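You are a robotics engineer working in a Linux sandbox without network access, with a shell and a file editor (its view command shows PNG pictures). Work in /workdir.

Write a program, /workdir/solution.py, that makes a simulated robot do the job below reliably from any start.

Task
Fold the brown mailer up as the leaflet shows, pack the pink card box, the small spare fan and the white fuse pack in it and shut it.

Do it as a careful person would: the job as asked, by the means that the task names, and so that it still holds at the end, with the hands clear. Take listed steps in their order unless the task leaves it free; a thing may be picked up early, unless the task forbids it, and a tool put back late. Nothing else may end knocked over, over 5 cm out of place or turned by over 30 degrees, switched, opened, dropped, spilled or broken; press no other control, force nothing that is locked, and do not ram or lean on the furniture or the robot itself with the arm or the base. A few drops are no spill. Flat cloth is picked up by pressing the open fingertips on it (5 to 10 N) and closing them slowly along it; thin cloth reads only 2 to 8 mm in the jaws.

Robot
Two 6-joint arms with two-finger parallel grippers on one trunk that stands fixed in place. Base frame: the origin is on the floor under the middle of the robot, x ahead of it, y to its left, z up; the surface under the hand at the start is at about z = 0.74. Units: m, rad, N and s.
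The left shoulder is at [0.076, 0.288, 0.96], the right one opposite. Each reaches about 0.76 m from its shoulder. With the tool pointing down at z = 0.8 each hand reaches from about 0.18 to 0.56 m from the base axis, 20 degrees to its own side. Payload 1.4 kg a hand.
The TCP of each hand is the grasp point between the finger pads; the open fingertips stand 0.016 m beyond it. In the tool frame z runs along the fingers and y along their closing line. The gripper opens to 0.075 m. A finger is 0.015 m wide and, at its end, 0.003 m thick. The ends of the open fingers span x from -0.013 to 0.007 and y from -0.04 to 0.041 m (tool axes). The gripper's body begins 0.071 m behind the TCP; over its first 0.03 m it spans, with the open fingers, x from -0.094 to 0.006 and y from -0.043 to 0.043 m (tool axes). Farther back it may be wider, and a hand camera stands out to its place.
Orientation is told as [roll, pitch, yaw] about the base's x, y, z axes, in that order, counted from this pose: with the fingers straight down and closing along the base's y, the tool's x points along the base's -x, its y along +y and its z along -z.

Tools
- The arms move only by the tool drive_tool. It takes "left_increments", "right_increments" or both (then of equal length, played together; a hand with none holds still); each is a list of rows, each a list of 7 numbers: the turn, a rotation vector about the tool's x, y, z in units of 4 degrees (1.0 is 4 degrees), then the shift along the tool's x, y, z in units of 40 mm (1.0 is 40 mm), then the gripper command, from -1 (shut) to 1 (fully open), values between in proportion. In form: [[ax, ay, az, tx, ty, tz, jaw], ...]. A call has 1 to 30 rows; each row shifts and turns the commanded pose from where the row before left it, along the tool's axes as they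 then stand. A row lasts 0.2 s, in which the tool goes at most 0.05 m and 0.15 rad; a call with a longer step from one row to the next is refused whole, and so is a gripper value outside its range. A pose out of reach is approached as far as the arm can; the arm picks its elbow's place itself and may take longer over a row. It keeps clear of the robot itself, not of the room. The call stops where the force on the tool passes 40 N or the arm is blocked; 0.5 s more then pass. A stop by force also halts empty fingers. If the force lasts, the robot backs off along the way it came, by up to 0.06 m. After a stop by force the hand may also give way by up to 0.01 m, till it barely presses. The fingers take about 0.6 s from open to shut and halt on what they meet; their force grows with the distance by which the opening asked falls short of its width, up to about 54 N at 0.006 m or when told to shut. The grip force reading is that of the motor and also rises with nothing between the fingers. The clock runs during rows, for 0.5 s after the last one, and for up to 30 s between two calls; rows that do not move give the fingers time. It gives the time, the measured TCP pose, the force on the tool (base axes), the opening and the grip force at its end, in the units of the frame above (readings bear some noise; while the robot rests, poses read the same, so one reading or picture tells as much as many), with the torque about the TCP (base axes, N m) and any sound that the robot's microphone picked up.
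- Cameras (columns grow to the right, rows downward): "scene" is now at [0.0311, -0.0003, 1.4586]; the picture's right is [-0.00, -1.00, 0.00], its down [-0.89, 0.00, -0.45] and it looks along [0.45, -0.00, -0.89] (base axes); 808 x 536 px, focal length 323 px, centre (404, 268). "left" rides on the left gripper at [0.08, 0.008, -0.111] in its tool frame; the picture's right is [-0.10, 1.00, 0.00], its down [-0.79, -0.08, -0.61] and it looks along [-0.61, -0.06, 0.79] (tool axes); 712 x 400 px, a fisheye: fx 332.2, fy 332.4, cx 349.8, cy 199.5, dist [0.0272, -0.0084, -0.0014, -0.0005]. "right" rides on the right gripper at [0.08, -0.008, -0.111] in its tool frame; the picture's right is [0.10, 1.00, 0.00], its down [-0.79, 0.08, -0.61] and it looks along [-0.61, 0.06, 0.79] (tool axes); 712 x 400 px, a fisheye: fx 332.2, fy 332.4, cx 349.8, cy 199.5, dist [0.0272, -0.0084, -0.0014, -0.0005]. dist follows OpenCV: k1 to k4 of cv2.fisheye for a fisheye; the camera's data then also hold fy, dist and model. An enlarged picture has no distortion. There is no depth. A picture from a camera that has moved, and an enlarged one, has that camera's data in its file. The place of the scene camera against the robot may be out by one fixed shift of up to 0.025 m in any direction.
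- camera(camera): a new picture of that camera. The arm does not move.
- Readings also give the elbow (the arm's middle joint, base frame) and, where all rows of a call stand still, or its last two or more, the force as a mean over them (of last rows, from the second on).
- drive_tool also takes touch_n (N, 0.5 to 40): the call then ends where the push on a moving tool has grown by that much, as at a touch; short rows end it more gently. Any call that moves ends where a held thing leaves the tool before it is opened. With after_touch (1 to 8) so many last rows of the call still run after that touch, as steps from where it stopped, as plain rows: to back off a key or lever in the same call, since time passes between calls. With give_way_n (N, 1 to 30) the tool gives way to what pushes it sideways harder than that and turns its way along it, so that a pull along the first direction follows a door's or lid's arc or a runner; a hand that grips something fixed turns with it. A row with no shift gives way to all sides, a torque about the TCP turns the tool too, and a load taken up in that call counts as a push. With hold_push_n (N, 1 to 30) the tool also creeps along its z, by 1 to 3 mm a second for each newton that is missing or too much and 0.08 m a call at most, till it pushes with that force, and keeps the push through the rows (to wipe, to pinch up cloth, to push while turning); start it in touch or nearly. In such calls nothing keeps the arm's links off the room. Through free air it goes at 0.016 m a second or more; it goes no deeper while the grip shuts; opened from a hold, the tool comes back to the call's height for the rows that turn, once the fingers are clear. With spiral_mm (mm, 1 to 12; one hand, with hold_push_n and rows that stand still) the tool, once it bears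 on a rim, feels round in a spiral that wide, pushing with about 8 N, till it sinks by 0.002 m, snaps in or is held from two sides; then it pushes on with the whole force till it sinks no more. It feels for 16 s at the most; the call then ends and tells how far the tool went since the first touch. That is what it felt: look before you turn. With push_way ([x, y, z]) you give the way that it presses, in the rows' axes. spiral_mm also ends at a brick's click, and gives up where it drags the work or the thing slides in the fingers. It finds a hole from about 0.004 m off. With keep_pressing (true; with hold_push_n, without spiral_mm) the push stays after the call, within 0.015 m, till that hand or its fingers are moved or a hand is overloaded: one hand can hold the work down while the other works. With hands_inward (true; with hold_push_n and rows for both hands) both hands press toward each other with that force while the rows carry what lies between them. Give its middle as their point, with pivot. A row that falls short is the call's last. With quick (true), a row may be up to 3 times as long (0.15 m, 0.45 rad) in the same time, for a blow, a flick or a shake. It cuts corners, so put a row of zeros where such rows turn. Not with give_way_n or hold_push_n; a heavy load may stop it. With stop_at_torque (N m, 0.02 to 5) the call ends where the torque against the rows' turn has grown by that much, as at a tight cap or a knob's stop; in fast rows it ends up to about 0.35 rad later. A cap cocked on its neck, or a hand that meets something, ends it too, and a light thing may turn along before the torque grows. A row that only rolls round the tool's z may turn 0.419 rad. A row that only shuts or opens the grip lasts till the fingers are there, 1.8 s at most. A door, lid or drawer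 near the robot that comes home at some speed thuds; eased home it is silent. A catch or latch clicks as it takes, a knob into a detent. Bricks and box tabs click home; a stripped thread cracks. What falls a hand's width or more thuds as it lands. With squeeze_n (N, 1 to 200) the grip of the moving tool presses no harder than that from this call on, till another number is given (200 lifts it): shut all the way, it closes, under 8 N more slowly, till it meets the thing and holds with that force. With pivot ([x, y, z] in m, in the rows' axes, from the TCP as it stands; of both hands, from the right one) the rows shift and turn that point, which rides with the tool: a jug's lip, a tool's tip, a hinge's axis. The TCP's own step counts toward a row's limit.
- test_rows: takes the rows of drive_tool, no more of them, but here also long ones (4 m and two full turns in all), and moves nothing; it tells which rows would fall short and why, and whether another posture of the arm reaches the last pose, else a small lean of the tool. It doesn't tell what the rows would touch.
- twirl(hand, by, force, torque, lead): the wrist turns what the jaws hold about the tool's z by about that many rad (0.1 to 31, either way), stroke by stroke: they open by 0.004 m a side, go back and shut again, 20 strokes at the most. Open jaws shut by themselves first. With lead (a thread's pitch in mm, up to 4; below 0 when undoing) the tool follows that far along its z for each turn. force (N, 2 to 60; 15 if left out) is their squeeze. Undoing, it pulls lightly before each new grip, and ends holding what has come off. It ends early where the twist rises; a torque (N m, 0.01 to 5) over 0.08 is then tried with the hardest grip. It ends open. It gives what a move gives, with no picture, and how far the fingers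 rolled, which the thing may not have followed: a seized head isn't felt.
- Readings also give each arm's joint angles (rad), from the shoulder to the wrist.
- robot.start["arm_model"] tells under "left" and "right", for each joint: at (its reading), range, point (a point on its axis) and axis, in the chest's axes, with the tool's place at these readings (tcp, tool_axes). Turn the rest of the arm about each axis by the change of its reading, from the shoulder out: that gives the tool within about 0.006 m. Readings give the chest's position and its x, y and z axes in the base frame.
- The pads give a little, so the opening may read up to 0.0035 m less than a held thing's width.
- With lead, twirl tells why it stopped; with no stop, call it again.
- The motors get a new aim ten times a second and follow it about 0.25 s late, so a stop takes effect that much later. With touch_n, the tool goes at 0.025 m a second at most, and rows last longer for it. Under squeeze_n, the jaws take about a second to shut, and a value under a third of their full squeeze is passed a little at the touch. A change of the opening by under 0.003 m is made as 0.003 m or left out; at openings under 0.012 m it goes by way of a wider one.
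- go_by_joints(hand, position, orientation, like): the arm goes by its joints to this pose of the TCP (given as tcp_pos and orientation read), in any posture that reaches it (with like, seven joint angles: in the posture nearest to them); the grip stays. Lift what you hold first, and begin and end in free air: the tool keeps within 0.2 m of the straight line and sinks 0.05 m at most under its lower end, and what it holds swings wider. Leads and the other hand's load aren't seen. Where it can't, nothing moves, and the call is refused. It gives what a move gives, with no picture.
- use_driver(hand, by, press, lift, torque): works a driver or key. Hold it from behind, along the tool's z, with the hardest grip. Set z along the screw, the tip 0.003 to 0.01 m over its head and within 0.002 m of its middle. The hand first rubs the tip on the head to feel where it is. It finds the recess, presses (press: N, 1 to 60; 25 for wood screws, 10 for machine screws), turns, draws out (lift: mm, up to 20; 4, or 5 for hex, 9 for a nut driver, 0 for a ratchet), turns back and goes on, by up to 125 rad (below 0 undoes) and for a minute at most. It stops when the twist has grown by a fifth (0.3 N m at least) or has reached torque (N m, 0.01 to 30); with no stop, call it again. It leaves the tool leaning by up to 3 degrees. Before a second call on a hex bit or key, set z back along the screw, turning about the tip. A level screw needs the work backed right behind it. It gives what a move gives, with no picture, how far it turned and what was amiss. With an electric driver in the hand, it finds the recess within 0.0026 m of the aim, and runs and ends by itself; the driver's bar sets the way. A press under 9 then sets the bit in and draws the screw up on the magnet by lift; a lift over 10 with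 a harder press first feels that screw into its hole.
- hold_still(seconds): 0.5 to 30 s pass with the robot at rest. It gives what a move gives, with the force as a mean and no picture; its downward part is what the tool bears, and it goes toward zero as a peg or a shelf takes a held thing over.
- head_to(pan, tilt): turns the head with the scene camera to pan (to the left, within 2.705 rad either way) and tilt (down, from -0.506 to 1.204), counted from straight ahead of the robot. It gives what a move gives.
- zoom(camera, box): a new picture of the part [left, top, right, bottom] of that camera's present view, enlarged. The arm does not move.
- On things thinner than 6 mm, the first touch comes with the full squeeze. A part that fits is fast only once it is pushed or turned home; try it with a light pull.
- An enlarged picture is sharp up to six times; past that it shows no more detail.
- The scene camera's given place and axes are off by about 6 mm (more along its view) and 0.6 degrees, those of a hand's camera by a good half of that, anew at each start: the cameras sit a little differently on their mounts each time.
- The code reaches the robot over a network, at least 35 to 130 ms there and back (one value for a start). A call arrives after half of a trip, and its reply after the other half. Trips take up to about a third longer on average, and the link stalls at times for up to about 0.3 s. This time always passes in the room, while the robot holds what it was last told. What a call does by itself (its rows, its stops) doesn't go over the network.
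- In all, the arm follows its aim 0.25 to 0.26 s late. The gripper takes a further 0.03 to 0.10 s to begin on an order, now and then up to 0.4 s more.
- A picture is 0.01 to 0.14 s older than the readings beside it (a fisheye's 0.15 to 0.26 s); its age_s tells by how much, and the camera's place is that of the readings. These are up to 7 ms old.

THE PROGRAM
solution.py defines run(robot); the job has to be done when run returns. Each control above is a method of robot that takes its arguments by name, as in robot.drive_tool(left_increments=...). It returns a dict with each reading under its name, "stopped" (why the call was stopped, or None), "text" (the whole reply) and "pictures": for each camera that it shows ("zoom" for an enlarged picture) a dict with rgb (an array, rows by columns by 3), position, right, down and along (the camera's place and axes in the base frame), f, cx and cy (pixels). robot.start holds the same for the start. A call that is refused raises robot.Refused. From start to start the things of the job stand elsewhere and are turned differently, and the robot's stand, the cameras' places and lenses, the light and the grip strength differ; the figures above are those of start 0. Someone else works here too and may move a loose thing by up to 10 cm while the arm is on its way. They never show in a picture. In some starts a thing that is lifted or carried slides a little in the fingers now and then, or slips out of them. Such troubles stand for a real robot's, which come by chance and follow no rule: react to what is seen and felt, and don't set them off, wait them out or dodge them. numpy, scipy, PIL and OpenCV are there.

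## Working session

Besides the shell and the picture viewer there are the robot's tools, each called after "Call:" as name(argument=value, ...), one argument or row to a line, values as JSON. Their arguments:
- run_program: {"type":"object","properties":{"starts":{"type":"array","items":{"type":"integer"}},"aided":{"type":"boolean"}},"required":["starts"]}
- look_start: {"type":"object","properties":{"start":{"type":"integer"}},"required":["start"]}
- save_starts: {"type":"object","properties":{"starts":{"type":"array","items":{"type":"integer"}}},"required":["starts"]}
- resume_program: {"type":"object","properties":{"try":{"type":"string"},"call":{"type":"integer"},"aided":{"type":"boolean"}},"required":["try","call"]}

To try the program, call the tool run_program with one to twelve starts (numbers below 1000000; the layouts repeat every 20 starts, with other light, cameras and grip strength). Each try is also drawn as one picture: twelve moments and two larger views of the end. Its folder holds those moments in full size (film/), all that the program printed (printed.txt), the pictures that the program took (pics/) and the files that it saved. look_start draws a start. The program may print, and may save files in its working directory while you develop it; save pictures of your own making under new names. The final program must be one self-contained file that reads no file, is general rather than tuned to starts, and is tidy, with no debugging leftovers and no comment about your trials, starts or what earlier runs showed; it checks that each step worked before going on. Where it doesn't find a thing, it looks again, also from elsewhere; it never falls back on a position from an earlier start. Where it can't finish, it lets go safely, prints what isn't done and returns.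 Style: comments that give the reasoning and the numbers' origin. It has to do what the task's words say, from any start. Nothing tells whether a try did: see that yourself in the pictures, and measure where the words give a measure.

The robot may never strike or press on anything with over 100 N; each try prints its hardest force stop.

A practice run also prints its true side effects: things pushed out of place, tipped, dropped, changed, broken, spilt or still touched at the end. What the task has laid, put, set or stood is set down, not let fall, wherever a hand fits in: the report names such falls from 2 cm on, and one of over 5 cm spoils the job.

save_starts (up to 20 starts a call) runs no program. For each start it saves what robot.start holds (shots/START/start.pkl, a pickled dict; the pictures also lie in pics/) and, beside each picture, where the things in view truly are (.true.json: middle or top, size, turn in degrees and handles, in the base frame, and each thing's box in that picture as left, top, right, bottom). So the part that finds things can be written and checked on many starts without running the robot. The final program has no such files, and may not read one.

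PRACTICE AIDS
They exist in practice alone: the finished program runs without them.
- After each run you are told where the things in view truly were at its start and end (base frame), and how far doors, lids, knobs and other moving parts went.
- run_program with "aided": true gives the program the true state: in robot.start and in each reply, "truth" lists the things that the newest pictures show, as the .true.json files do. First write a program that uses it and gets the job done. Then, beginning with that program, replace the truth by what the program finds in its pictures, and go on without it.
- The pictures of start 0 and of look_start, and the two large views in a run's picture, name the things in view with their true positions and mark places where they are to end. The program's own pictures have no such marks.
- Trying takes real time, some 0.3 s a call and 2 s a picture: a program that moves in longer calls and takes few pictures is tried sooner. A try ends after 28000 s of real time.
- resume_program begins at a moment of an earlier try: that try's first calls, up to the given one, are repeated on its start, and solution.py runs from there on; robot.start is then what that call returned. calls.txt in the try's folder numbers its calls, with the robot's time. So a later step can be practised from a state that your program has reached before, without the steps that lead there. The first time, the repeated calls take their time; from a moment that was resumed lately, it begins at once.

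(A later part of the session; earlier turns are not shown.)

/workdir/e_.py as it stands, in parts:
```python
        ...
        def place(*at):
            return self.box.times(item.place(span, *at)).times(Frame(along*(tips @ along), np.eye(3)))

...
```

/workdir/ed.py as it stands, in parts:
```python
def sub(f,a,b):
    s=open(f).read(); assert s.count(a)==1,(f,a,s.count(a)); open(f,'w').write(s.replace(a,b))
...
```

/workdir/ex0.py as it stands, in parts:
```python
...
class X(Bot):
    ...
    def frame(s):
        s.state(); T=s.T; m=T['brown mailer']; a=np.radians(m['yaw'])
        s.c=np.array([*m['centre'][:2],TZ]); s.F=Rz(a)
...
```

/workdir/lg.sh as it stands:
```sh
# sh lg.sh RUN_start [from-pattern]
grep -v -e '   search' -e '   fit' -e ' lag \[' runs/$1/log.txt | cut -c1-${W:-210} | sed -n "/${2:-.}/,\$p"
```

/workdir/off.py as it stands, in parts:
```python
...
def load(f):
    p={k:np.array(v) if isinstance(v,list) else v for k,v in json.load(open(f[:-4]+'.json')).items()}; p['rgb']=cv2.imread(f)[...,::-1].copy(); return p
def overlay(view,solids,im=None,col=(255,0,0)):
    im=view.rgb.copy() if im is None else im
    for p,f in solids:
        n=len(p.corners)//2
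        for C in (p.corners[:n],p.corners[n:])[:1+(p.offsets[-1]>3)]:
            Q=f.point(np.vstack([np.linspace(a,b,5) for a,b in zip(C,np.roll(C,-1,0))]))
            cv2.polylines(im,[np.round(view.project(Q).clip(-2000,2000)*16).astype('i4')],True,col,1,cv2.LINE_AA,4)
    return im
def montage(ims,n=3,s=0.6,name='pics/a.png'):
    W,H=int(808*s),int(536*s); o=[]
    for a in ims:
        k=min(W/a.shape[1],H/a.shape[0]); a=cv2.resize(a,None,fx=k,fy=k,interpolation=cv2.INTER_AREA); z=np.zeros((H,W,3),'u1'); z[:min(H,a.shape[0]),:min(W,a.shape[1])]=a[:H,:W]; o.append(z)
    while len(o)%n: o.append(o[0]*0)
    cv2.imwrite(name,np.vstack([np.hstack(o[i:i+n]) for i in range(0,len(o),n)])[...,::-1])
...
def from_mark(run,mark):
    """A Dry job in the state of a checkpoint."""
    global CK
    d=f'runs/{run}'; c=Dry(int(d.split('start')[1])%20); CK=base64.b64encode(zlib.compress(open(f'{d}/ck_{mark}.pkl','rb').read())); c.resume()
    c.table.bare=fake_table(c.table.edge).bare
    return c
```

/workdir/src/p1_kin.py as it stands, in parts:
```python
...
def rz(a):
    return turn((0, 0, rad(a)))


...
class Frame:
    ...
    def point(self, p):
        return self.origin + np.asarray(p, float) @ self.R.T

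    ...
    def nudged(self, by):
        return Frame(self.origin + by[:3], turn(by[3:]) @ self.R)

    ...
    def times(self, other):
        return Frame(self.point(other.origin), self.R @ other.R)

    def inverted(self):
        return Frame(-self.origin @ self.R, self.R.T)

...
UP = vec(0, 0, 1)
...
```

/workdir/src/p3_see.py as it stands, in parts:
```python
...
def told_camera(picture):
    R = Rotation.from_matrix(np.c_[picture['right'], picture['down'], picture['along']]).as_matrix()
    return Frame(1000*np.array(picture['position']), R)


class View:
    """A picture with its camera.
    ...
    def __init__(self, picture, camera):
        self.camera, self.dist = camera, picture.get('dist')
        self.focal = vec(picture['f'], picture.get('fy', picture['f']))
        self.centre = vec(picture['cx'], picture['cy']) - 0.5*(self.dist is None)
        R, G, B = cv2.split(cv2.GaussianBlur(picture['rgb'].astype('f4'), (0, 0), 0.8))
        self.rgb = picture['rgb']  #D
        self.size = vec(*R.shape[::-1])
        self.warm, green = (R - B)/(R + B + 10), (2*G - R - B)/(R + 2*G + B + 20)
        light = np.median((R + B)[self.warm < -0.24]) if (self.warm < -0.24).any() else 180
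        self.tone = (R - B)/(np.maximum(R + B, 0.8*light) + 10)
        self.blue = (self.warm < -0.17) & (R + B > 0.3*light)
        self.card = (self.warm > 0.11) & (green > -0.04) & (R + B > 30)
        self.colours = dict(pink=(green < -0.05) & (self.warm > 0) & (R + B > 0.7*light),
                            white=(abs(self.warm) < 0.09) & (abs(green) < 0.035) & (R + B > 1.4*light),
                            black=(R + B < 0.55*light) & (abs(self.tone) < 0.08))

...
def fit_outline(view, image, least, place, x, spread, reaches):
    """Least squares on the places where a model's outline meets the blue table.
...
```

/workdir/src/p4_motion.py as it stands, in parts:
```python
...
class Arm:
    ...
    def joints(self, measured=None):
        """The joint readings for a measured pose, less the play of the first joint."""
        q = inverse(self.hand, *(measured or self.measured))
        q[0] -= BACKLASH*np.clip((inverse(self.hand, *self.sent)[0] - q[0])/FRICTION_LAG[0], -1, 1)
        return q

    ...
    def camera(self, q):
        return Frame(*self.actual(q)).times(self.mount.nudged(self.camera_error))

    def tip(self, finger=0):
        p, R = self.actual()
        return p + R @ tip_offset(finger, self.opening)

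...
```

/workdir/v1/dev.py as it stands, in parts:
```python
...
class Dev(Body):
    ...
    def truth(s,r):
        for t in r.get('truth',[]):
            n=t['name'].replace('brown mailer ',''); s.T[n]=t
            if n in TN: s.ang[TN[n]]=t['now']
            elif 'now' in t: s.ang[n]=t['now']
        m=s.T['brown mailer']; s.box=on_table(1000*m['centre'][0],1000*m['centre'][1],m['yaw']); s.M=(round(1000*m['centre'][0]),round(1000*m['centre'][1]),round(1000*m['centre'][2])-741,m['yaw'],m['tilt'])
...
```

```bash
cd /workdir && ls runs/085_start29/pics | tail -22; ls runs/085_start29/film; grep -n 'fit pink\|search pink' runs/085_start29/log.txt; python3 - <<'P'
import pickle
f=open('runs/085_start29/truth.pkl','rb')
while 1:
    try: e=pickle.load(f)
    except EOFError: break
    if 79<=e[0]<=86: print(e[0],e[1],e[2],e[3],{k:round(v) for k,v in e[4].items() if k in('x','y','yaw')},e[5].get('pink card box'))
P
grep -h 'in hand' runs/085_start*/log.txt | sed 's/np.float64//g'
```

```text
415_scene.json
415_scene.png
416_zoom.json
416_zoom.png
417_zoom.json
417_zoom.png
418_scene.json
418_scene.png
419_zoom.json
419_zoom.png
420_zoom.json
420_zoom.png
421_scene.json
421_scene.png
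422_zoom.json
422_zoom.png
423_zoom.json
423_zoom.png
424_scene.json
424_scene.png
425_zoom.json
425_zoom.png
00_0s.png
01_38s.png
02_83s.png
03_148s.png
04_246s.png
05_317s.png
06_443s.png
07_591s.png
08_741s.png
09_916s.png
10_1029s.png
11_1036s.png
10:   search pink [ 450. -408.  130.] 1.14
11:   fit pink [ 450.7 -409.9  128.4] 0.71
157:   search pink [ 450. -408.  130.] 1.14
158:   fit pink [ 450.7 -409.9  128.4] 0.74
160:   fit pink [ 449.9 -411.2  128.3] 1.0
164:   fit pink [ 435.3 -181.7  186.6] 0.08
79 980.9 zoom {'camera': 'scene', 'box': [344, 212, 478, 301]} {'x': 479, 'y': -18, 'yaw': -90} {'name': 'pink card box', 'centre': [0.468, -0.408, 0.748], 'size': [0.07, 0.045, 0.016], 'yaw': 129.0, 'tilt': 0, 'foot_top_z': [0.74, 0.756]}
80 980.9 camera {'camera': 'scene'} {'x': 479, 'y': -18, 'yaw': -90} {'name': 'pink card box', 'centre': [0.468, -0.408, 0.748], 'size': [0.07, 0.045, 0.016], 'yaw': 129.0, 'tilt': 0, 'foot_top_z': [0.74, 0.756]}
81 980.9 zoom {'camera': 'scene', 'box': [551, 227, 656, 296]} {'x': 479, 'y': -18, 'yaw': -90} {'name': 'pink card box', 'centre': [0.468, -0.408, 0.748], 'size': [0.07, 0.045, 0.016], 'yaw': 129.0, 'tilt': 0, 'foot_top_z': [0.74, 0.756]}
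82 989.2 camera {'camera': 'right'} {'x': 479, 'y': -18, 'yaw': -90} {'name': 'pink card box', 'centre': [0.468, -0.408, 0.748], 'size': [0.07, 0.045, 0.016], 'yaw': 129.0, 'tilt': 0, 'foot_top_z': [0.74, 0.756]}
83 1002.3 camera {'camera': 'right'} {'x': 479, 'y': -18, 'yaw': -90} {'name': 'pink card box', 'centre': [0.446, -0.185, 0.765], 'size': [0.07, 0.045, 0.016], 'yaw': 180.0, 'tilt': 7, 'foot_top_z': [0.753, 0.777]}
84 1002.3 zoom {'camera': 'scene', 'box': [286, 125, 537, 291]} {'x': 479, 'y': -18, 'yaw': -90} {'name': 'pink card box', 'centre': [0.446, -0.185, 0.765], 'size': [0.07, 0.045, 0.016], 'yaw': 180.0, 'tilt': 7, 'foot_top_z': [0.753, 0.777]}
85 1026.1 zoom {'camera': 'scene', 'box': [286, 125, 537, 292]} {'x': 489, 'y': 55, 'yaw': -92} {'name': 'pink card box', 'centre': [0.489, -0.011, 0.765], 'size': [0.07, 0.045, 0.016], 'yaw': -176.0, 'tilt': 90, 'foot_top_z': [0.743, 0.788]}
86 1026.1 camera {'camera': 'scene'} {'x': 489, 'y': 55, 'yaw': -92} {'name': 'pink card box', 'centre': [0.489, -0.011, 0.765], 'size': [0.07, 0.045, 0.016], 'yaw': -176.0, 'tilt': 90, 'foot_top_z': [0.743, 0.788]}
   in hand -0.9 ((-1.8), (-1.0)) z 1.5
   in hand -1.8 False z -0.8
   in hand -3.5 ((-2.0), (-1.1)) z 2.5
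   in hand -0.4 False z 0.8
   in hand 2.8 ((2.2), (-0.9)) z 1.5
   in hand -0.3 ((-0.1), (-0.5)) z 1.5
   in hand -1.0 False z 0.4
   in hand 4.1 ((4.2), (-0.1)) z -0.4
   in hand 2.9 ((3.7), (-1.4)) z 3.4
   in hand 1.4 ((1.9), (-0.0)) z 1.8
   in hand 2.3 ((4.3), (-0.2)) z 2.4
   in hand -1.2 ((0.2), (0.5)) z 3.2
   in hand -3.9 False z 3.3
   in hand 4.0 False z 1.5
   in hand 0.7 ((1.1), (-0.6)) z 6.0
   in hand 0.7 False z -0.2
   in hand 1.3 ((1.9), (0.2)) z 3.3
   in hand 3.3 ((2.2), (-0.1)) z 1.2
   in hand -0.9 False z 0.0
   in hand 5.1 ((4.6), (-1.1)) z -0.4
   in hand 5.0 ((6.5), (-0.4)) z 2.6
   in hand -1.3 False z -0.5
   in hand 5.0 ((5.3), (-0.2)) z -0.1
   in hand -1.3 False z 2.7
   in hand -0.1 ((-0.7), (0.5)) z 1.2
   in hand 1.1 ((0.2), (-1.6)) z 0.9
   in hand 4.4 ((4.8), (-0.0)) z 2.4
   in hand -2.5 ((-2.5), (0.6)) z 0.2
   in hand 2.0 ((0.7), (0.8)) z 0.2
   in hand 1.5 False z 2.0
   in hand 6.1 ((7.0), (-0.1)) z 2.0
   in hand -2.0 False z 3.2
   in hand 4.2 False z -0.1
```

```bash
cd /workdir && ls runs/085_start29/pics | grep png | tail -32 | tr '\n' ' '; sh lg.sh 085_start1 '== 9' | head -30; grep -n 'item white\|aside' runs/085_start1/log.txt; grep -n 'grip ' runs/085_start{12,18,26}/log.txt | cut -c1-120
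```

```text
299_zoom.png 321_zoom.png 323_zoom.png 326_zoom.png 333_zoom.png 344_zoom.png 354_zoom.png 365_zoom.png 382_zoom.png 385_zoom.png 387_zoom.png 392_zoom.png 393_scene.png 394_zoom.png 397_right.png 402_right.png 403_zoom.png 411_zoom.png 412_scene.png 413_zoom.png 414_zoom.png 415_scene.png 416_zoom.png 417_zoom.png 418_scene.png 419_zoom.png 420_zoom.png 421_scene.png 422_zoom.png 423_zoom.png 424_scene.png 425_zoom.png == 9 pack the white fuse pack
   seen #122 wrong0 n168 x=470(+2.8~0.1) y=-23(-1.1~0.1) yaw=-91(+0.3~0.1)
   covered 4782 4791 share 0.01
   item white [ 641.2 -364.4  141. ] err [ 3.2 -3.4] 0.0 z 0.0 tilt 0
   aside white [ 641.2 -364.4  141. ] -> [ 408. -354.  180.] 0 48
   item white None in box [313.8 244.3   8. ] tilt 0
1209 TROUBLE the white fuse pack is no longer where it was l[-488,-263,208] g55.8 F[0,0,-1] r[346,177,63] g62.3 F[0,4,0] 
['attempt:2054', '<lambda>:2035', 'pack:1977', 'put_in:1993', 'set_aside:1953', 'pick:1903']
   seen #128 wrong0 n165 x=470(+2.7~0.1) y=-23(-1.1~0.1) yaw=-91(+0.3~0.1)
   covered 4782 4800 share 0.01
   item white [ 713.6 -343.3  137.4] err [ 3.6 -3.3] 0.4 z 0.0 tilt 0
1221 TROUBLE there is no way to move the white fuse pack aside l[-488,-263,208] g55.8 F[2,0,-1] r[451,-249,209] g75.0 F[1,-1,0] 
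['attempt:2054', '<lambda>:2035', 'pack:1977', 'put_in:1993', 'set_aside:1951']
   seen #133 wrong0 n169 x=470(+2.8~0.1) y=-23(-1.1~0.1) yaw=-91(+0.3~0.1)
   covered 4782 4788 share 0.0
   item white [ 713.6 -343.3  137.4] err [ 3.6 -3.3] 0.4 z 0.0 tilt 0
1221 TROUBLE there is no way to move the white fuse pack aside l[-488,-263,208] g55.8 F[2,0,-1] r[451,-249,209] g75.0 F[1,-1,0] 
['attempt:2054', '<lambda>:2035', 'pack:1977', 'put_in:1993', 'set_aside:1951']
   seen #138 wrong0 n166 x=470(+2.8~0.1) y=-23(-1.1~0.1) yaw=-91(+0.3~0.1)
   covered 4782 4786 share 0.0
   item white [ 713.6 -343.3  137.4] err [ 3.6 -3.3] 0.4 z 0.0 tilt 0
1221 TROUBLE there is no way to move the white fuse pack aside l[-488,-263,208] g55.8 F[2,0,-1] r[451,-249,209] g75.0 F[1,-1,0] 
['attempt:2054', '<lambda>:2035', 'pack:1977', 'put_in:1993', 'set_aside:1951']
   seen #143 wrong0 n164 x=470(+2.8~0.1) y=-23(-1.1~0.1) yaw=-91(+0.3~0.1)
   covered 4782 4791 share 0.01
   item white [ 713.6 -343.3  137.4] err [ 3.6 -3.3] 0.4 z 0.0 tilt 0
1221 TROUBLE there is no way to move the white fuse pack aside l[-488,-263,208] g55.8 F[2,0,-1] r[451,-249,209] g75.0 F[1,-1,0] 
['attempt:2054', '<lambda>:2035', 'pack:1977', 'put_in:1993', 'set_aside:1951']
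18:   item white [ 641.3 -364.5  141. ] err [ 3.3 -3.5] 0.0 z 0.0 tilt 0
19:   aside black [403.6 218.4  18.1] -> [408. 354.   0.] 180 0
276:   item white [ 641.2 -364.4  141. ] err [ 3.2 -3.4] 0.0 z 0.0 tilt 0
277:   aside white [ 641.2 -364.4  141. ] -> [ 408. -354.  180.] 0 48
279:   item white None in box [313.8 244.3   8. ] tilt 0
281:['attempt:2054', '<lambda>:2035', 'pack:1977', 'put_in:1993', 'set_aside:1953', 'pick:1903']
286:   item white [ 713.6 -343.3  137.4] err [ 3.6 -3.3] 0.4 z 0.0 tilt 0
287:1221 TROUBLE there is no way to move the white fuse pack aside l[-488,-263,208] g55.8 F[2,0,-1] r[451,-249,209] g75.0 F[1,-1,0] 
288:['attempt:2054', '<lambda>:2035', 'pack:1977', 'put_in:1993', 'set_aside:1951']
293:   item white [ 713.6 -343.3  137.4] err [ 3.6 -3.3] 0.4 z 0.0 tilt 0
294:1221 TROUBLE there is no way to move the white fuse pack aside l[-488,-263,208] g55.8 F[2,0,-1] r[451,-249,209] g75.0 F[1,-1,0] 
295:['attempt:2054', '<lambda>:2035', 'pack:1977', 'put_in:1993', 'set_aside:1951']
300:   item white [ 713.6 -343.3  137.4] err [ 3.6 -3.3] 0.4 z 0.0 tilt 0
301:1221 TROUBLE there is no way to move the white fuse pack aside l[-488,-263,208] g55.8 F[2,0,-1] r[451,-249,209] g75.0 F[1,-1,0] 
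302:['attempt:2054', '<lambda>:2035', 'pack:1977', 'put_in:1993', 'set_aside:1951']
307:   item white [ 713.6 -343.3  137.4] err [ 3.6 -3.3] 0.4 z 0.0 tilt 0
308:1221 TROUBLE there is no way to move the white fuse pack aside l[-488,-263,208] g55.8 F[2,0,-1] r[451,-249,209] g75.0 F[1,-1,0] 
309:['attempt:2054', '<lambda>:2035', 'pack:1977', 'put_in:1993', 'set_aside:1951']
runs/085_start12/log.txt:22:260 grip black l[41,347,28] g49.9 F[-1,1,2] x=495 y=-156 yaw=31
runs/085_start12/log.txt:39:292 grip black l[71,353,27] g49.7 F[-1,0,3] 
runs/085_start12/log.txt:40:294 grip black l[190,485,29] g49.7 F[2,-1,0] 
runs/085_start12/log.txt:41:297 grip black l[188,487,4] g49.7 F[1,0,-4] 
runs/085_start12/log.txt:269:1192 grip pink r[412,35,27] g44.4 F[0,3,2] innerR=98
runs/085_start12/log.txt:270:1199 grip pink r[170,-34,33] g44.4 F[0,-3,1] 
runs/085_start12/log.txt:274:1207 grip pink r[9,-2,9] g44.4 F[2,-1,-1] 
runs/085_start12/log.txt:275:1209 grip pink r[8,-1,6] g44.4 F[0,0,-1] 
runs/085_start12/log.txt:288:1241 grip black l[-376,-55,29] g49.7 F[0,0,2] 
runs/085_start12/log.txt:289:1249 grip black l[-166,-32,33] g49.7 F[0,0,1] 
runs/085_start12/log.txt:293:1256 grip black l[-48,-1,11] g49.7 F[3,4,-1] 
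runs/085_start12/log.txt:294:1258 grip black l[-38,1,6] g49.7 F[0,1,0] 
runs/085_start12/log.txt:307:1289 grip white r[479,-60,29] g54.5 F[0,1,3] 
runs/085_start12/log.txt:308:1294 grip white r[170,-35,30] g54.5 F[-1,1,1] 
runs/085_start12/log.txt:312:1301 grip white r[58,-3,7] g54.5 F[1,0,-1] 
runs/085_start12/log.txt:313:1303 grip white r[56,-1,5] g54.5 F[-1,0,-1] 
runs/085_start18/log.txt:22:269 grip white r[206,127,29] g54.2 F[0,0,2] x=443 y=-79 yaw=-79
runs/085_start18/log.txt:23:280 grip white r[262,-84,32] g54.4 F[0,0,-2] 
runs/085_start18/log.txt:24:282 grip white r[263,-82,7] g54.4 F[1,0,-3] 
runs/085_start18/log.txt:28:310 grip black l[-304,117,30] g49.7 F[0,1,2] 
runs/085_start18/log.txt:29:315 grip black l[-432,48,31] g49.7 F[0,-3,2] 
runs/085_start18/log.txt:30:317 grip black l[-433,48,5] g49.7 F[-1,-1,-2] 
runs/085_start18/log.txt:173:1059 grip pink r[360,39,31] g44.3 F[-1,1,2] innerR=98
runs/085_start18/log.txt:174:1068 grip pink r[166,-34,34] g44.3 F[0,0,-2] 
runs/085_start18/log.txt:178:1076 grip pink r[8,-4,11] g44.3 F[1,0,-1] 
runs/085_start18/log.txt:179:1078 grip pink r[8,-4,6] g44.3 F[1,-1,-2] 
runs/085_start18/log.txt:192:1112 grip black l[-381,-52,32] g0.0 F[0,-1,2] 
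runs/085_start18/log.txt:202:1138 grip black l[-391,22,29] g49.7 F[0,0,2] 
runs/085_start18/log.txt:203:1146 grip black l[-169,-32,32] g49.7 F[-1,-5,2] 
runs/085_start18/log.txt:207:1154 grip black l[-47,1,13] g49.7 F[-1,0,-2] 
runs/085_start18/log.txt:208:1156 grip black l[-38,2,8] g49.7 F[0,1,-1] 
runs/085_start18/log.txt:221:1187 grip white r[327,-55,31] g54.5 F[0,1,3] 
runs/085_start18/log.txt:222:1191 grip white r[165,-32,32] g54.5 F[0,0,0] 
runs/085_start18/log.txt:226:1198 grip white r[60,-3,11] g54.5 F[2,-1,-1] 
runs/085_start18/log.txt:227:1200 grip white r[56,-1,6] g54.5 F[-1,2,0] 
runs/085_start26/log.txt:22:258 grip black l[-260,-124,27] g49.7 F[1,1,2] x=467 y=-125 yaw=-107
runs/085_start26/log.txt:23:261 grip black l[-443,-200,26] g49.7 F[1,-4,2] 
runs/085_start26/log.txt:24:264 grip black l[-444,-201,-1] g49.7 F[0,1,-1] 
runs/085_start26/log.txt:159:964 grip pink r[400,207,26] g44.0 F[0,3,2] innerR=98
runs/085_start26/log.txt:160:976 grip pink r[389,-57,29] g44.0 F[-2,0,-1] 
runs/085_start26/log.txt:161:979 grip pink r[392,-55,10] g44.0 F[1,4,-8] 
runs/085_start26/log.txt:164:1007 grip pink r[388,-42,32] g0.0 F[-1,1,3] 
runs/085_start26/log.txt:174:1031 grip pink r[314,-35,30] g44.3 F[0,0,2] 
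runs/085_start26/log.txt:175:1034 grip pink r[165,-33,34] g44.3 F[-2,4,0] 
runs/085_start26/log.txt:179:1042 grip pink r[7,-9,10] g44.3 F[2,0,-1] 
runs/085_start26/log.txt:180:1044 grip pink r[7,-8,5] g44.3 F[0,1,-3] 
runs/085_start26/log.txt:193:1076 grip black l[-379,-55,30] g49.7 F[0,0,2] 
runs/085_start26/log.txt:194:1084 grip black l[-168,-31,30] g49.7 F[1,0,0] 
runs/085_start26/log.txt:198:1092 grip black l[-46,-4,7] g49.7 F[-3,-2,-1] 
runs/085_start26/log.txt:199:1094 grip black l[-37,0,5] g49.7 F[1,2,-2] 
runs/085_start26/log.txt:212:1128 grip white r[349,42,27] g54.8 F[-1,-2,2] 
runs/085_start26/log.txt:213:1134 grip white r[163,-32,31] g54.8 F[1,-1,-1] 
runs/085_start26/log.txt:217:1142 grip white r[55,-1,9] g54.8 F[0,1,-2] 
runs/085_start26/log.txt:218:1144 grip white r[50,0,5] g54.8 F[0,1,-1] 
```

```bash
cd /workdir && P=runs/085_start29/pics; python3 mont.py 3 0.65 $P/397_right.png $P/402_right.png $P/403_zoom.png $P/411_zoom.png $P/412_scene.png $P/413_zoom.png; cat mont.py
```

```text
import sys,cv2,numpy as np
n=int(sys.argv[1]); s=float(sys.argv[2]); W,H=int(808*s),int(536*s); o=[]
for f in sys.argv[3:]:
    a=cv2.imread(f); k=min(W/a.shape[1],H/a.shape[0]); a=cv2.resize(a,None,fx=k,fy=k,interpolation=cv2.INTER_AREA); z=np.zeros((H,W,3),'u1'); z[:min(H,a.shape[0]),:min(W,a.shape[1])]=a[:H,:W]; o.append(z)
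while len(o)%n: o.append(o[0]*0)
cv2.imwrite('pics/a.png',np.vstack([np.hstack(o[i:i+n]) for i in range(0,len(o),n)]))
```

View /workdir/pics/a.png

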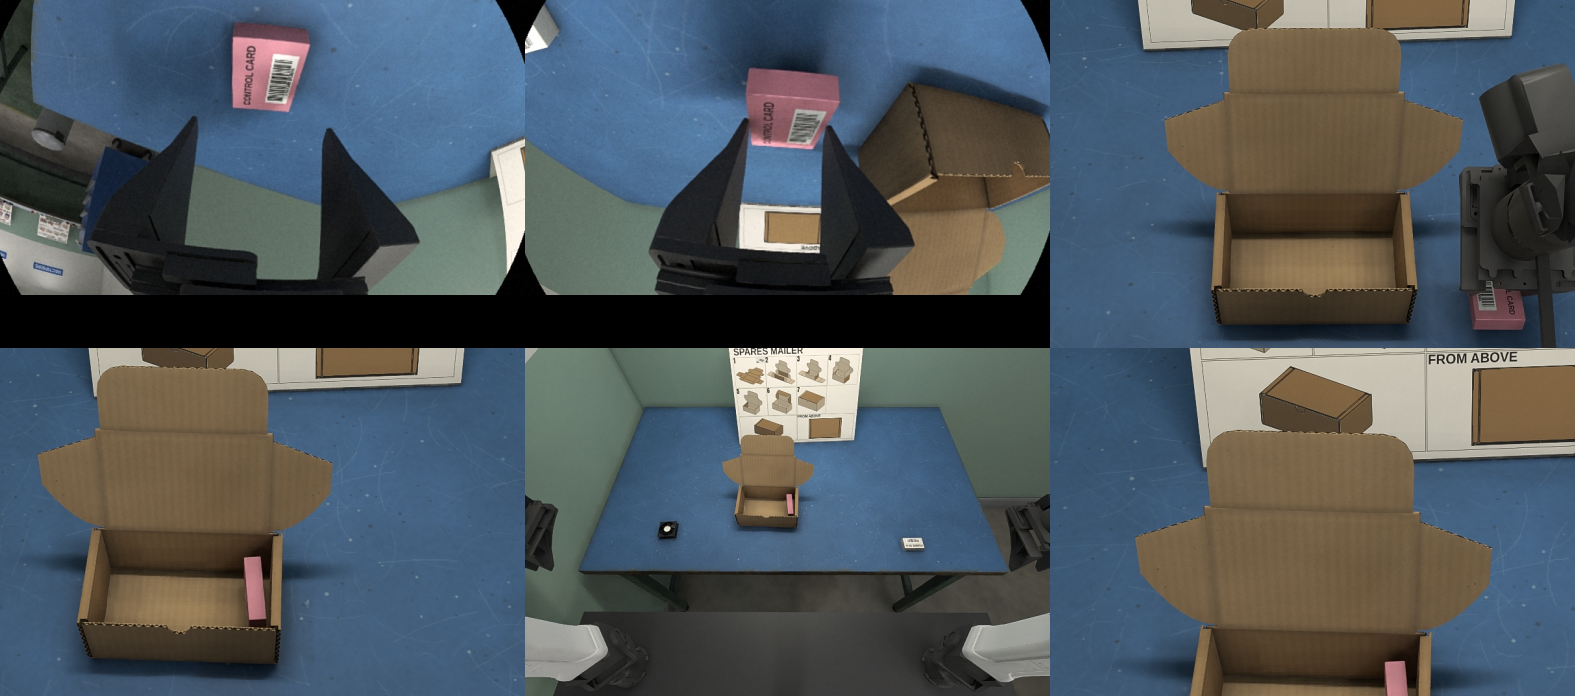

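```bash
cd /workdir && cat > t8.py <<'P'
from off import *
NAMES=dict(pink='pink card box',black='small spare fan',white='white fuse pack')
def entries(d):
    f=open(d+'/truth.pkl','rb'); E=[]
    while 1:
        try: E.append(pickle.load(f))
        except EOFError: return E
def inhand(run='085'):
    out=[]
    for d in sorted(glob.glob(f'runs/{run}_start*')):
        E=entries(d); pics=sorted(p for p in glob.glob(d+'/pics/*.png') if not p.split('/')[-1].startswith('000'))
        for e,p in zip(E,pics):
            if e[2]=='camera' and e[3]['camera']!='scene':
                for c,n in NAMES.items():
                    t=e[5].get(n)
                    if t and t['centre'][2]>0.757: out.append((d,p,c,t,e))
    return out
if __name__=='__main__':
    L=inhand()
    for d,p,c,t,e in L: print(p[5:],c,t['centre'],t['yaw'],t['tilt'],t['foot_top_z'])
    montage([load(p)['rgb'][0:260,200:520] for d,p,c,t,e in L],9,0.26)
P
python3 t8.py; grep -h -B1 'in hand' runs/085_start*/log.txt | grep fit | awk '{print $2,$NF}' | tr '\n' ' '
```

```text
085_start1/pics/472_right.png pink [0.436, -0.19, 0.777] -1.0 0 [0.769, 0.785]
085_start1/pics/496_left.png black [0.437, 0.146, 0.781] 90.0 1 [0.772, 0.789]
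085_start12/pics/502_right.png pink [0.424, -0.188, 0.778] 179.0 1 [0.77, 0.787]
085_start12/pics/526_left.png black [0.428, 0.149, 0.78] 90.0 1 [0.772, 0.789]
085_start12/pics/549_right.png white [0.426, -0.187, 0.776] 179.0 1 [0.768, 0.785]
085_start15/pics/555_right.png pink [0.431, -0.184, 0.777] 180.0 1 [0.769, 0.786]
085_start15/pics/579_left.png black [0.435, 0.148, 0.78] 180.0 1 [0.771, 0.788]
085_start15/pics/602_right.png white [0.431, -0.18, 0.779] 179.0 1 [0.771, 0.787]
085_start17/pics/440_right.png pink [0.428, -0.187, 0.779] 179.0 0 [0.771, 0.788]
085_start17/pics/464_left.png black [0.429, 0.142, 0.779] 179.0 1 [0.771, 0.787]
085_start17/pics/487_right.png white [0.421, -0.185, 0.779] -1.0 0 [0.77, 0.787]
085_start18/pics/423_right.png pink [0.434, -0.189, 0.779] 1.0 1 [0.77, 0.787]
085_start18/pics/460_left.png black [0.433, 0.148, 0.775] -90.0 0 [0.767, 0.783]
085_start18/pics/483_right.png white [0.435, -0.185, 0.779] -180.0 1 [0.771, 0.787]
085_start19/pics/406_right.png pink [0.437, -0.183, 0.776] -179.0 1 [0.767, 0.784]
085_start19/pics/431_left.png black [0.433, 0.145, 0.78] 90.0 1 [0.771, 0.788]
085_start19/pics/455_right.png white [0.435, -0.182, 0.779] 180.0 1 [0.77, 0.787]
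085_start22/pics/403_right.png pink [0.434, -0.188, 0.776] -180.0 1 [0.768, 0.785]
085_start22/pics/429_left.png black [0.431, 0.145, 0.778] -90.0 1 [0.77, 0.786]
085_start22/pics/453_right.png white [0.429, -0.184, 0.778] -1.0 1 [0.77, 0.787]
085_start24/pics/417_right.png pink [0.442, -0.188, 0.78] 0.0 0 [0.772, 0.789]
085_start24/pics/441_left.png black [0.437, 0.148, 0.781] -90.0 0 [0.772, 0.789]
085_start24/pics/464_right.png white [0.433, -0.184, 0.779] 180.0 1 [0.771, 0.787]
085_start25/pics/513_right.png pink [0.447, -0.186, 0.77] -180.0 1 [0.762, 0.779]
085_start25/pics/537_left.png black [0.445, 0.148, 0.78] 89.0 2 [0.771, 0.789]
085_start25/pics/560_right.png white [0.445, -0.187, 0.774] 179.0 1 [0.765, 0.783]
085_start26/pics/423_right.png pink [0.427, -0.183, 0.779] 180.0 0 [0.771, 0.787]
085_start26/pics/447_left.png black [0.426, 0.152, 0.777] 179.0 1 [0.769, 0.786]
085_start26/pics/471_right.png white [0.423, -0.182, 0.779] 0.0 0 [0.771, 0.787]
085_start29/pics/402_right.png pink [0.446, -0.185, 0.765] 180.0 7 [0.753, 0.777]
085_start31/pics/408_right.png pink [0.43, -0.188, 0.776] 0.0 1 [0.768, 0.785]
085_start31/pics/432_left.png black [0.429, 0.148, 0.779] 90.0 1 [0.77, 0.788]
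085_start31/pics/455_right.png white [0.425, -0.187, 0.774] -179.0 3 [0.765, 0.783]
pink 0.55 black 0.37 pink 0.56 black 0.24 white 0.56 pink 0.62 black 0.39 white 0.47 pink 0.62 black 0.47 white 0.48 pink 0.72 black 0.25 white 0.35 pink 0.51 black 0.38 white 0.48 pink 0.51 black 0.24 white 0.47 pink 0.71 black 0.37 white 0.57 pink 0.37 black 0.42 white 0.43 pink 0.71 black 0.4 white 0.64 pink 0.08 pink 0.71 black 0.34 white 0.32 
```

View /workdir/pics/a.png

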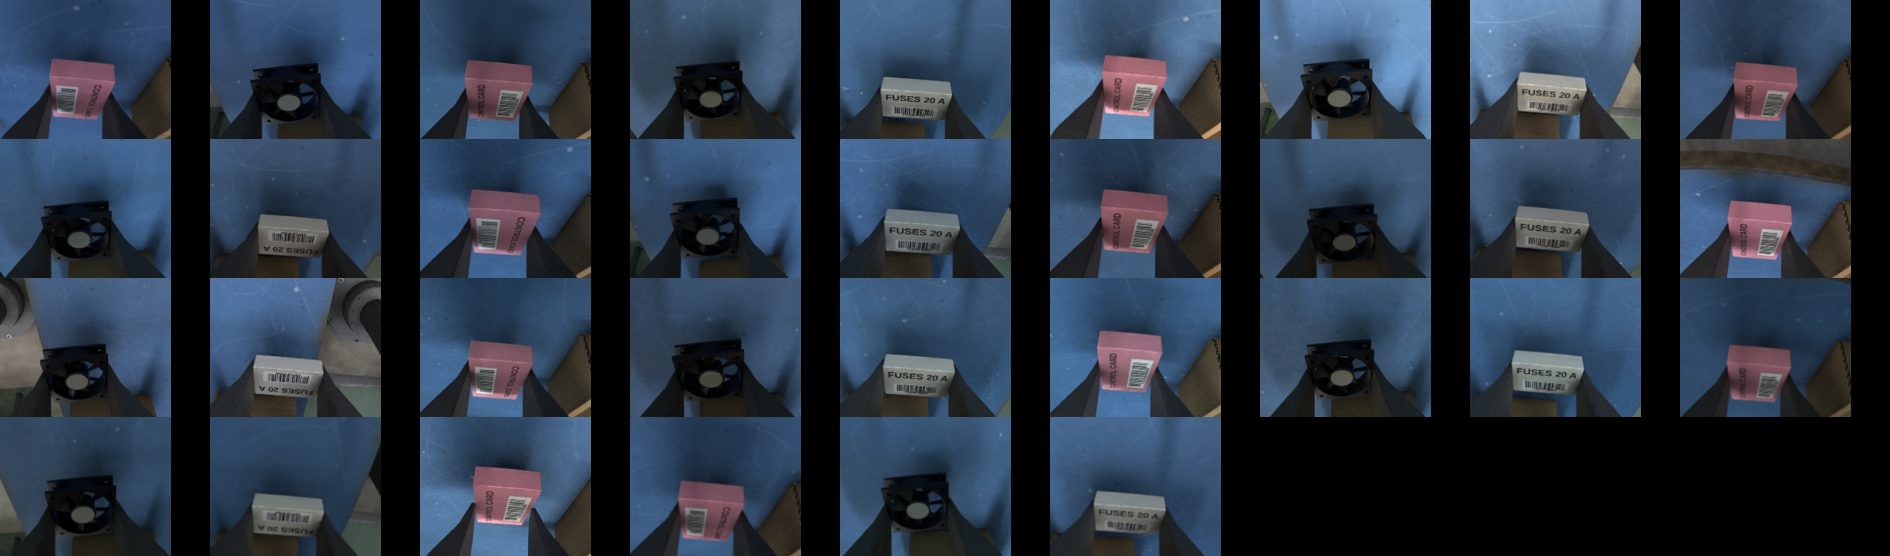

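```bash
cd /workdir && cat > t9.py <<'P'
from t8 import *
import off
def fit_held(view, item, frame):
    image = np.where(view.card, -0.3, view.tone)
    x, info, found = fit_outline(view, image, -0.1, lambda x: ([(item.plate, frame.nudged(x))], view.camera), np.zeros(6), (8,8,8,.05,.05,.05), (30,20, 12, 7, 4, 3))
    return frame.nudged(x), found, np.diag(np.linalg.inv(info))**.5
ims=[]
for d,p,c,t,e in inhand():
    j=from_mark(d[5:],'s7'); pic=load(p); hand=e[3]['camera']; arm=j.arms[hand]
    tool=told_camera(pic).times(arm.mount.inverted()); arm.sent=arm.measured=(tool.origin,tool.R); q=arm.joints(); view=View(pic,arm.camera(q))
    item=[i for i in j.items if i.colour==c][0]; tip=arm.tip(); span=item.spans[0]
    f0=Frame(tip+(8-2)*UP, rz(-90)@item.place(span,0).R)
    f,found,sd=fit_held(view,item,f0)
    low=f.point(item.plate.corners)[:,2].min()
    print(p[5:].split('/')[0],c,'n',found.sum(),len(found),'dz fit %.1f true %.1f'%(f.origin[2]-tip[2],1000*t['centre'][2]-tip[2]),'low fit %.1f true %.1f'%(low-tip[2],1000*t['foot_top_z'][0]-tip[2]),'tilt %.1f'%np.degrees(np.arccos(f.R[2,2])),t['tilt'],(f.origin-tip)[:2],sd[:3])
    ims.append(overlay(view,[(item.plate,f)])[40:260,240:480])
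montage(ims,9,0.26)
P
python3 t9.py
```

```text
085_start1 pink n 91 128 dz fit 5.2 true 6.9 low fit -3.2 true -1.1 tilt 0.8 0 [ 0.1 -0.1] [0.4 0.1 0.2]
085_start1 black n 48 112 dz fit 8.7 true 9.6 low fit -0.5 true 0.6 tilt 2.0 1 [0.4 1.2] [0.2 0.4 0.4]
085_start12 pink n 89 128 dz fit 5.1 true 5.0 low fit -3.9 true -3.0 tilt 1.3 1 [-2.1 -0.4] [0.3 0.1 0.2]
085_start12 black n 41 112 dz fit 4.8 true 7.2 low fit -4.0 true -0.8 tilt 1.4 1 [-0.6 -1.3] [0.2 0.5 0.4]
085_start12 white n 46 99 dz fit 20.1 true 6.2 low fit 11.7 true -1.8 tilt 1.0 1 [ 4.6 -8.2] [0.3 0.7 0.7]
085_start15 pink n 78 128 dz fit 6.1 true 6.9 low fit -2.1 true -1.1 tilt 0.4 1 [ 0.6 -0. ] [0.4 0.1 0.3]
085_start15 black n 46 112 dz fit 7.0 true 7.9 low fit -1.3 true -1.1 tilt 0.5 1 [0.6 0.1] [0.2 0.4 0.4]
085_start15 white n 52 100 dz fit 9.6 true 9.4 low fit 0.2 true 1.4 tilt 2.6 1 [0.1 3.4] [0.2 0.6 0.7]
085_start17 pink n 86 128 dz fit 3.0 true 4.0 low fit -5.2 true -4.0 tilt 0.5 0 [5.6 0.2] [0.4 0.1 0.3]
085_start17 black n 53 112 dz fit 5.8 true 6.1 low fit -3.0 true -1.9 tilt 1.3 1 [ 1.3 -1.8] [0.2 0.4 0.5]
085_start17 white n 57 102 dz fit 6.8 true 6.4 low fit -3.3 true -2.6 tilt 3.9 0 [-0.1  2.8] [0.2 0.6 0.7]
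085_start18 pink n 97 128 dz fit 4.0 true 5.0 low fit -4.6 true -4.0 tilt 1.2 1 [ 0.7 -0. ] [0.3 0.1 0.2]
085_start18 black n 40 112 dz fit 5.4 true 3.4 low fit -5.3 true -4.6 tilt 5.4 0 [1.  1.4] [0.2 0.6 0.4]
085_start18 white n 39 100 dz fit 6.5 true 6.6 low fit -3.0 true -1.4 tilt 2.7 1 [-0.1  4.1] [0.2 0.5 0.7]
085_start19 pink n 92 128 dz fit 0.1 true 1.0 low fit -8.3 true -8.0 tilt 0.6 1 [1.9 0.5] [0.3 0.1 0.2]
085_start19 black n 51 112 dz fit 7.1 true 8.6 low fit -1.4 true -0.4 tilt 0.8 1 [ 0.1 -1.9] [0.1 0.4 0.4]
085_start19 white n 53 100 dz fit 11.4 true 5.2 low fit 2.8 true -3.8 tilt 1.7 1 [ 1.6 -3.6] [0.3 0.6 0.8]
085_start22 pink n 88 128 dz fit 5.8 true 5.4 low fit -2.6 true -2.6 tilt 0.6 1 [3.6 0.1] [0.4 0.1 0.2]
085_start22 black n 26 112 dz fit 8.0 true 7.1 low fit -0.7 true -0.9 tilt 1.6 1 [-0.2  1.1] [0.8 2.5 2.7]
085_start22 white n 47 100 dz fit 9.2 true 7.3 low fit 0.9 true -0.7 tilt 0.5 1 [2.8 4.7] [0.7 1.8 1.9]
085_start24 pink n 95 128 dz fit 4.4 true 4.9 low fit -3.9 true -3.1 tilt 0.4 0 [7.7 0.8] [0.4 0.1 0.2]
085_start24 black n 41 112 dz fit 8.5 true 9.2 low fit 0.1 true 0.2 tilt 0.6 0 [0.4 1.7] [0.3 0.5 0.4]
085_start24 white n 62 100 dz fit 7.4 true 7.0 low fit -1.7 true -1.0 tilt 2.0 1 [-0.9  5.3] [0.2 0.6 0.7]
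085_start25 pink n 99 128 dz fit -2.3 true -2.9 low fit -11.1 true -10.9 tilt 1.1 1 [1.2 0.3] [0.3 0.1 0.2]
085_start25 black n 55 112 dz fit 5.9 true 7.4 low fit -2.5 true -1.6 tilt 0.6 2 [ 0.5 -0. ] [0.2 0.4 0.4]
085_start25 white n 69 100 dz fit 5.2 true 5.6 low fit -3.7 true -3.4 tilt 2.4 1 [-0.3  1.4] [0.2 0.4 0.5]
085_start26 pink n 91 128 dz fit 5.4 true 5.4 low fit -2.9 true -2.6 tilt 0.4 0 [5.1 0. ] [0.4 0.1 0.2]
085_start26 black n 51 112 dz fit 6.1 true 7.0 low fit -2.1 true -1.0 tilt 0.5 1 [0.1 1.6] [0.3 0.4 0.4]
085_start26 white n 65 100 dz fit 8.4 true 7.8 low fit -0.3 true -0.2 tilt 1.2 0 [-0.1  0.4] [0.2 0.5 0.5]
085_start29 pink n 94 128 dz fit -10.2 true -10.3 low fit -22.1 true -22.3 tilt 6.2 7 [ 2.  -0.4] [0.3 0.1 0.2]
085_start31 pink n 91 128 dz fit 5.7 true 5.7 low fit -2.8 true -2.3 tilt 1.0 1 [ 6.7 -0.1] [0.4 0.1 0.2]
085_start31 black n 43 114 dz fit 5.9 true 5.8 low fit -4.3 true -3.2 tilt 4.8 1 [1.  1.5] [0.3 0.5 0.6]
085_start31 white n 46 100 dz fit 17.6 true 4.0 low fit 8.9 true -5.0 tilt 1.6 3 [ 4.  -5.5] [0.3 0.6 0.7]
```

View /workdir/pics/a.png

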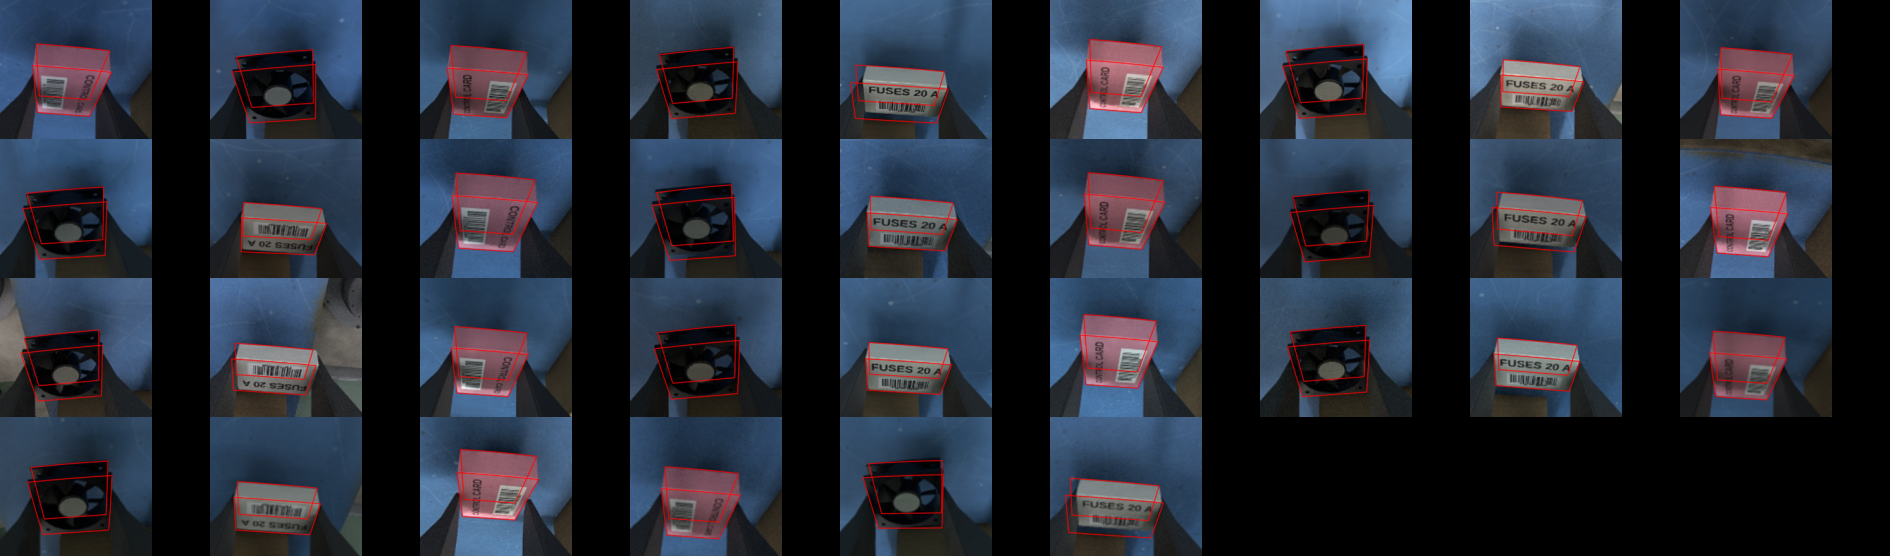

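```bash
cd /workdir && cat ed.py && python3 - <<'P'
from ed import *
sub(S,"""        self.colours = dict(pink""","""        self.dark = cv2.morphologyEx((R + B < 0.75*light).astype('u1'), cv2.MORPH_OPEN, np.ones((7, 7), 'u1')) > 0
        self.colours = dict(pink""")
P
sed -i 's/image = np.where(view.card, -0.3, view.tone)/image = np.where(view.card | view.dark \& (item.colour != "black"), -0.3, view.tone)/' t9.py; python3 t9.py | grep -v black
```

```text
def sub(f,a,b):
    s=open(f).read(); assert s.count(a)==1,(f,a,s.count(a)); open(f,'w').write(s.replace(a,b))
def cut(f,a,z,b):
    s=open(f).read(); i=s.index(a); j=len(s) if z is None else s.index(z,i); open(f,'w').write(s[:i]+b+s[j:])
K,M,S,O,C,L,F,P,J,D=['src/'+n for n in ('p1_kin.py','p2_model.py','p3_see.py','p4_motion.py','p5_cell.py','p6_slide.py','p7_fold.py','p8_pack.py','p9_job.py','dev.py')]
085_start1 pink n 115 128 dz fit 5.1 true 6.9 low fit -3.3 true -1.1 tilt 0.9 0 [ 0.4 -0.1] [0.3 0.1 0.2]
085_start12 pink n 115 128 dz fit 5.0 true 5.0 low fit -4.1 true -3.0 tilt 1.5 1 [-1.7 -0.4] [0.3 0.1 0.2]
085_start12 white n 85 100 dz fit 5.5 true 6.2 low fit -3.3 true -1.8 tilt 2.0 1 [0.4 3.4] [0.1 0.4 0.4]
085_start15 pink n 107 128 dz fit 6.0 true 6.9 low fit -2.4 true -1.1 tilt 0.8 1 [ 1.  -0.1] [0.4 0.1 0.2]
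085_start15 white n 80 100 dz fit 7.0 true 9.4 low fit -1.7 true 1.4 tilt 2.5 1 [-0.1  5.2] [0.1 0.5 0.5]
085_start17 pink n 115 128 dz fit 2.9 true 4.0 low fit -5.4 true -4.0 tilt 0.7 0 [5.8 0.1] [0.4 0.1 0.2]
085_start17 white n 84 100 dz fit 4.5 true 6.4 low fit -4.0 true -2.6 tilt 2.0 0 [-0.4  4.2] [0.1 0.4 0.4]
085_start18 pink n 111 128 dz fit 4.0 true 5.0 low fit -4.8 true -4.0 tilt 1.5 1 [ 0.9 -0.1] [0.3 0.1 0.2]
085_start18 white n 76 100 dz fit 5.3 true 6.6 low fit -3.8 true -1.4 tilt 2.8 1 [-0.2  4.9] [0.1 0.3 0.4]
085_start19 pink n 116 128 dz fit -0.1 true 1.0 low fit -8.5 true -8.0 tilt 0.6 1 [2.3 0.5] [0.3 0.1 0.2]
085_start19 white n 83 100 dz fit 3.1 true 5.2 low fit -5.9 true -3.8 tilt 2.5 1 [-0.6  1.9] [0.1 0.3 0.4]
085_start22 pink n 112 128 dz fit 5.7 true 5.4 low fit -2.8 true -2.6 tilt 0.7 1 [4.  0.1] [0.3 0.1 0.2]
085_start22 white n 77 100 dz fit 7.1 true 7.3 low fit -1.6 true -0.7 tilt 1.3 1 [-0.   6.3] [0.2 0.6 0.6]
085_start24 pink n 114 128 dz fit 4.2 true 4.9 low fit -4.3 true -3.1 tilt 0.6 0 [8.1 0.8] [0.4 0.1 0.2]
085_start24 white n 83 100 dz fit 6.3 true 7.0 low fit -2.3 true -1.0 tilt 1.5 1 [-1.   6.1] [0.1 0.4 0.4]
085_start25 pink n 117 128 dz fit -2.4 true -2.9 low fit -11.2 true -10.9 tilt 1.2 1 [1.5 0.2] [0.3 0.1 0.2]
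085_start25 white n 85 100 dz fit 4.7 true 5.6 low fit -4.2 true -3.4 tilt 2.1 1 [-0.4  1.7] [0.1 0.3 0.4]
085_start26 pink n 117 128 dz fit 5.2 true 5.4 low fit -3.2 true -2.6 tilt 0.6 0 [5.4 0. ] [0.4 0.1 0.2]
085_start26 white n 86 100 dz fit 7.5 true 7.8 low fit -0.8 true -0.2 tilt 0.8 0 [-0.3  0.9] [0.1 0.3 0.3]
085_start29 pink n 121 128 dz fit -10.3 true -10.3 low fit -22.4 true -22.3 tilt 6.4 7 [ 2.4 -0.3] [0.3 0.1 0.2]
085_start31 pink n 114 128 dz fit 5.5 true 5.7 low fit -3.0 true -2.3 tilt 1.2 1 [ 7.2 -0.1] [0.4 0.1 0.2]
085_start31 white n 85 100 dz fit 3.4 true 4.0 low fit -5.8 true -5.0 tilt 3.3 3 [-0.2  5. ] [0.1 0.4 0.4]
```

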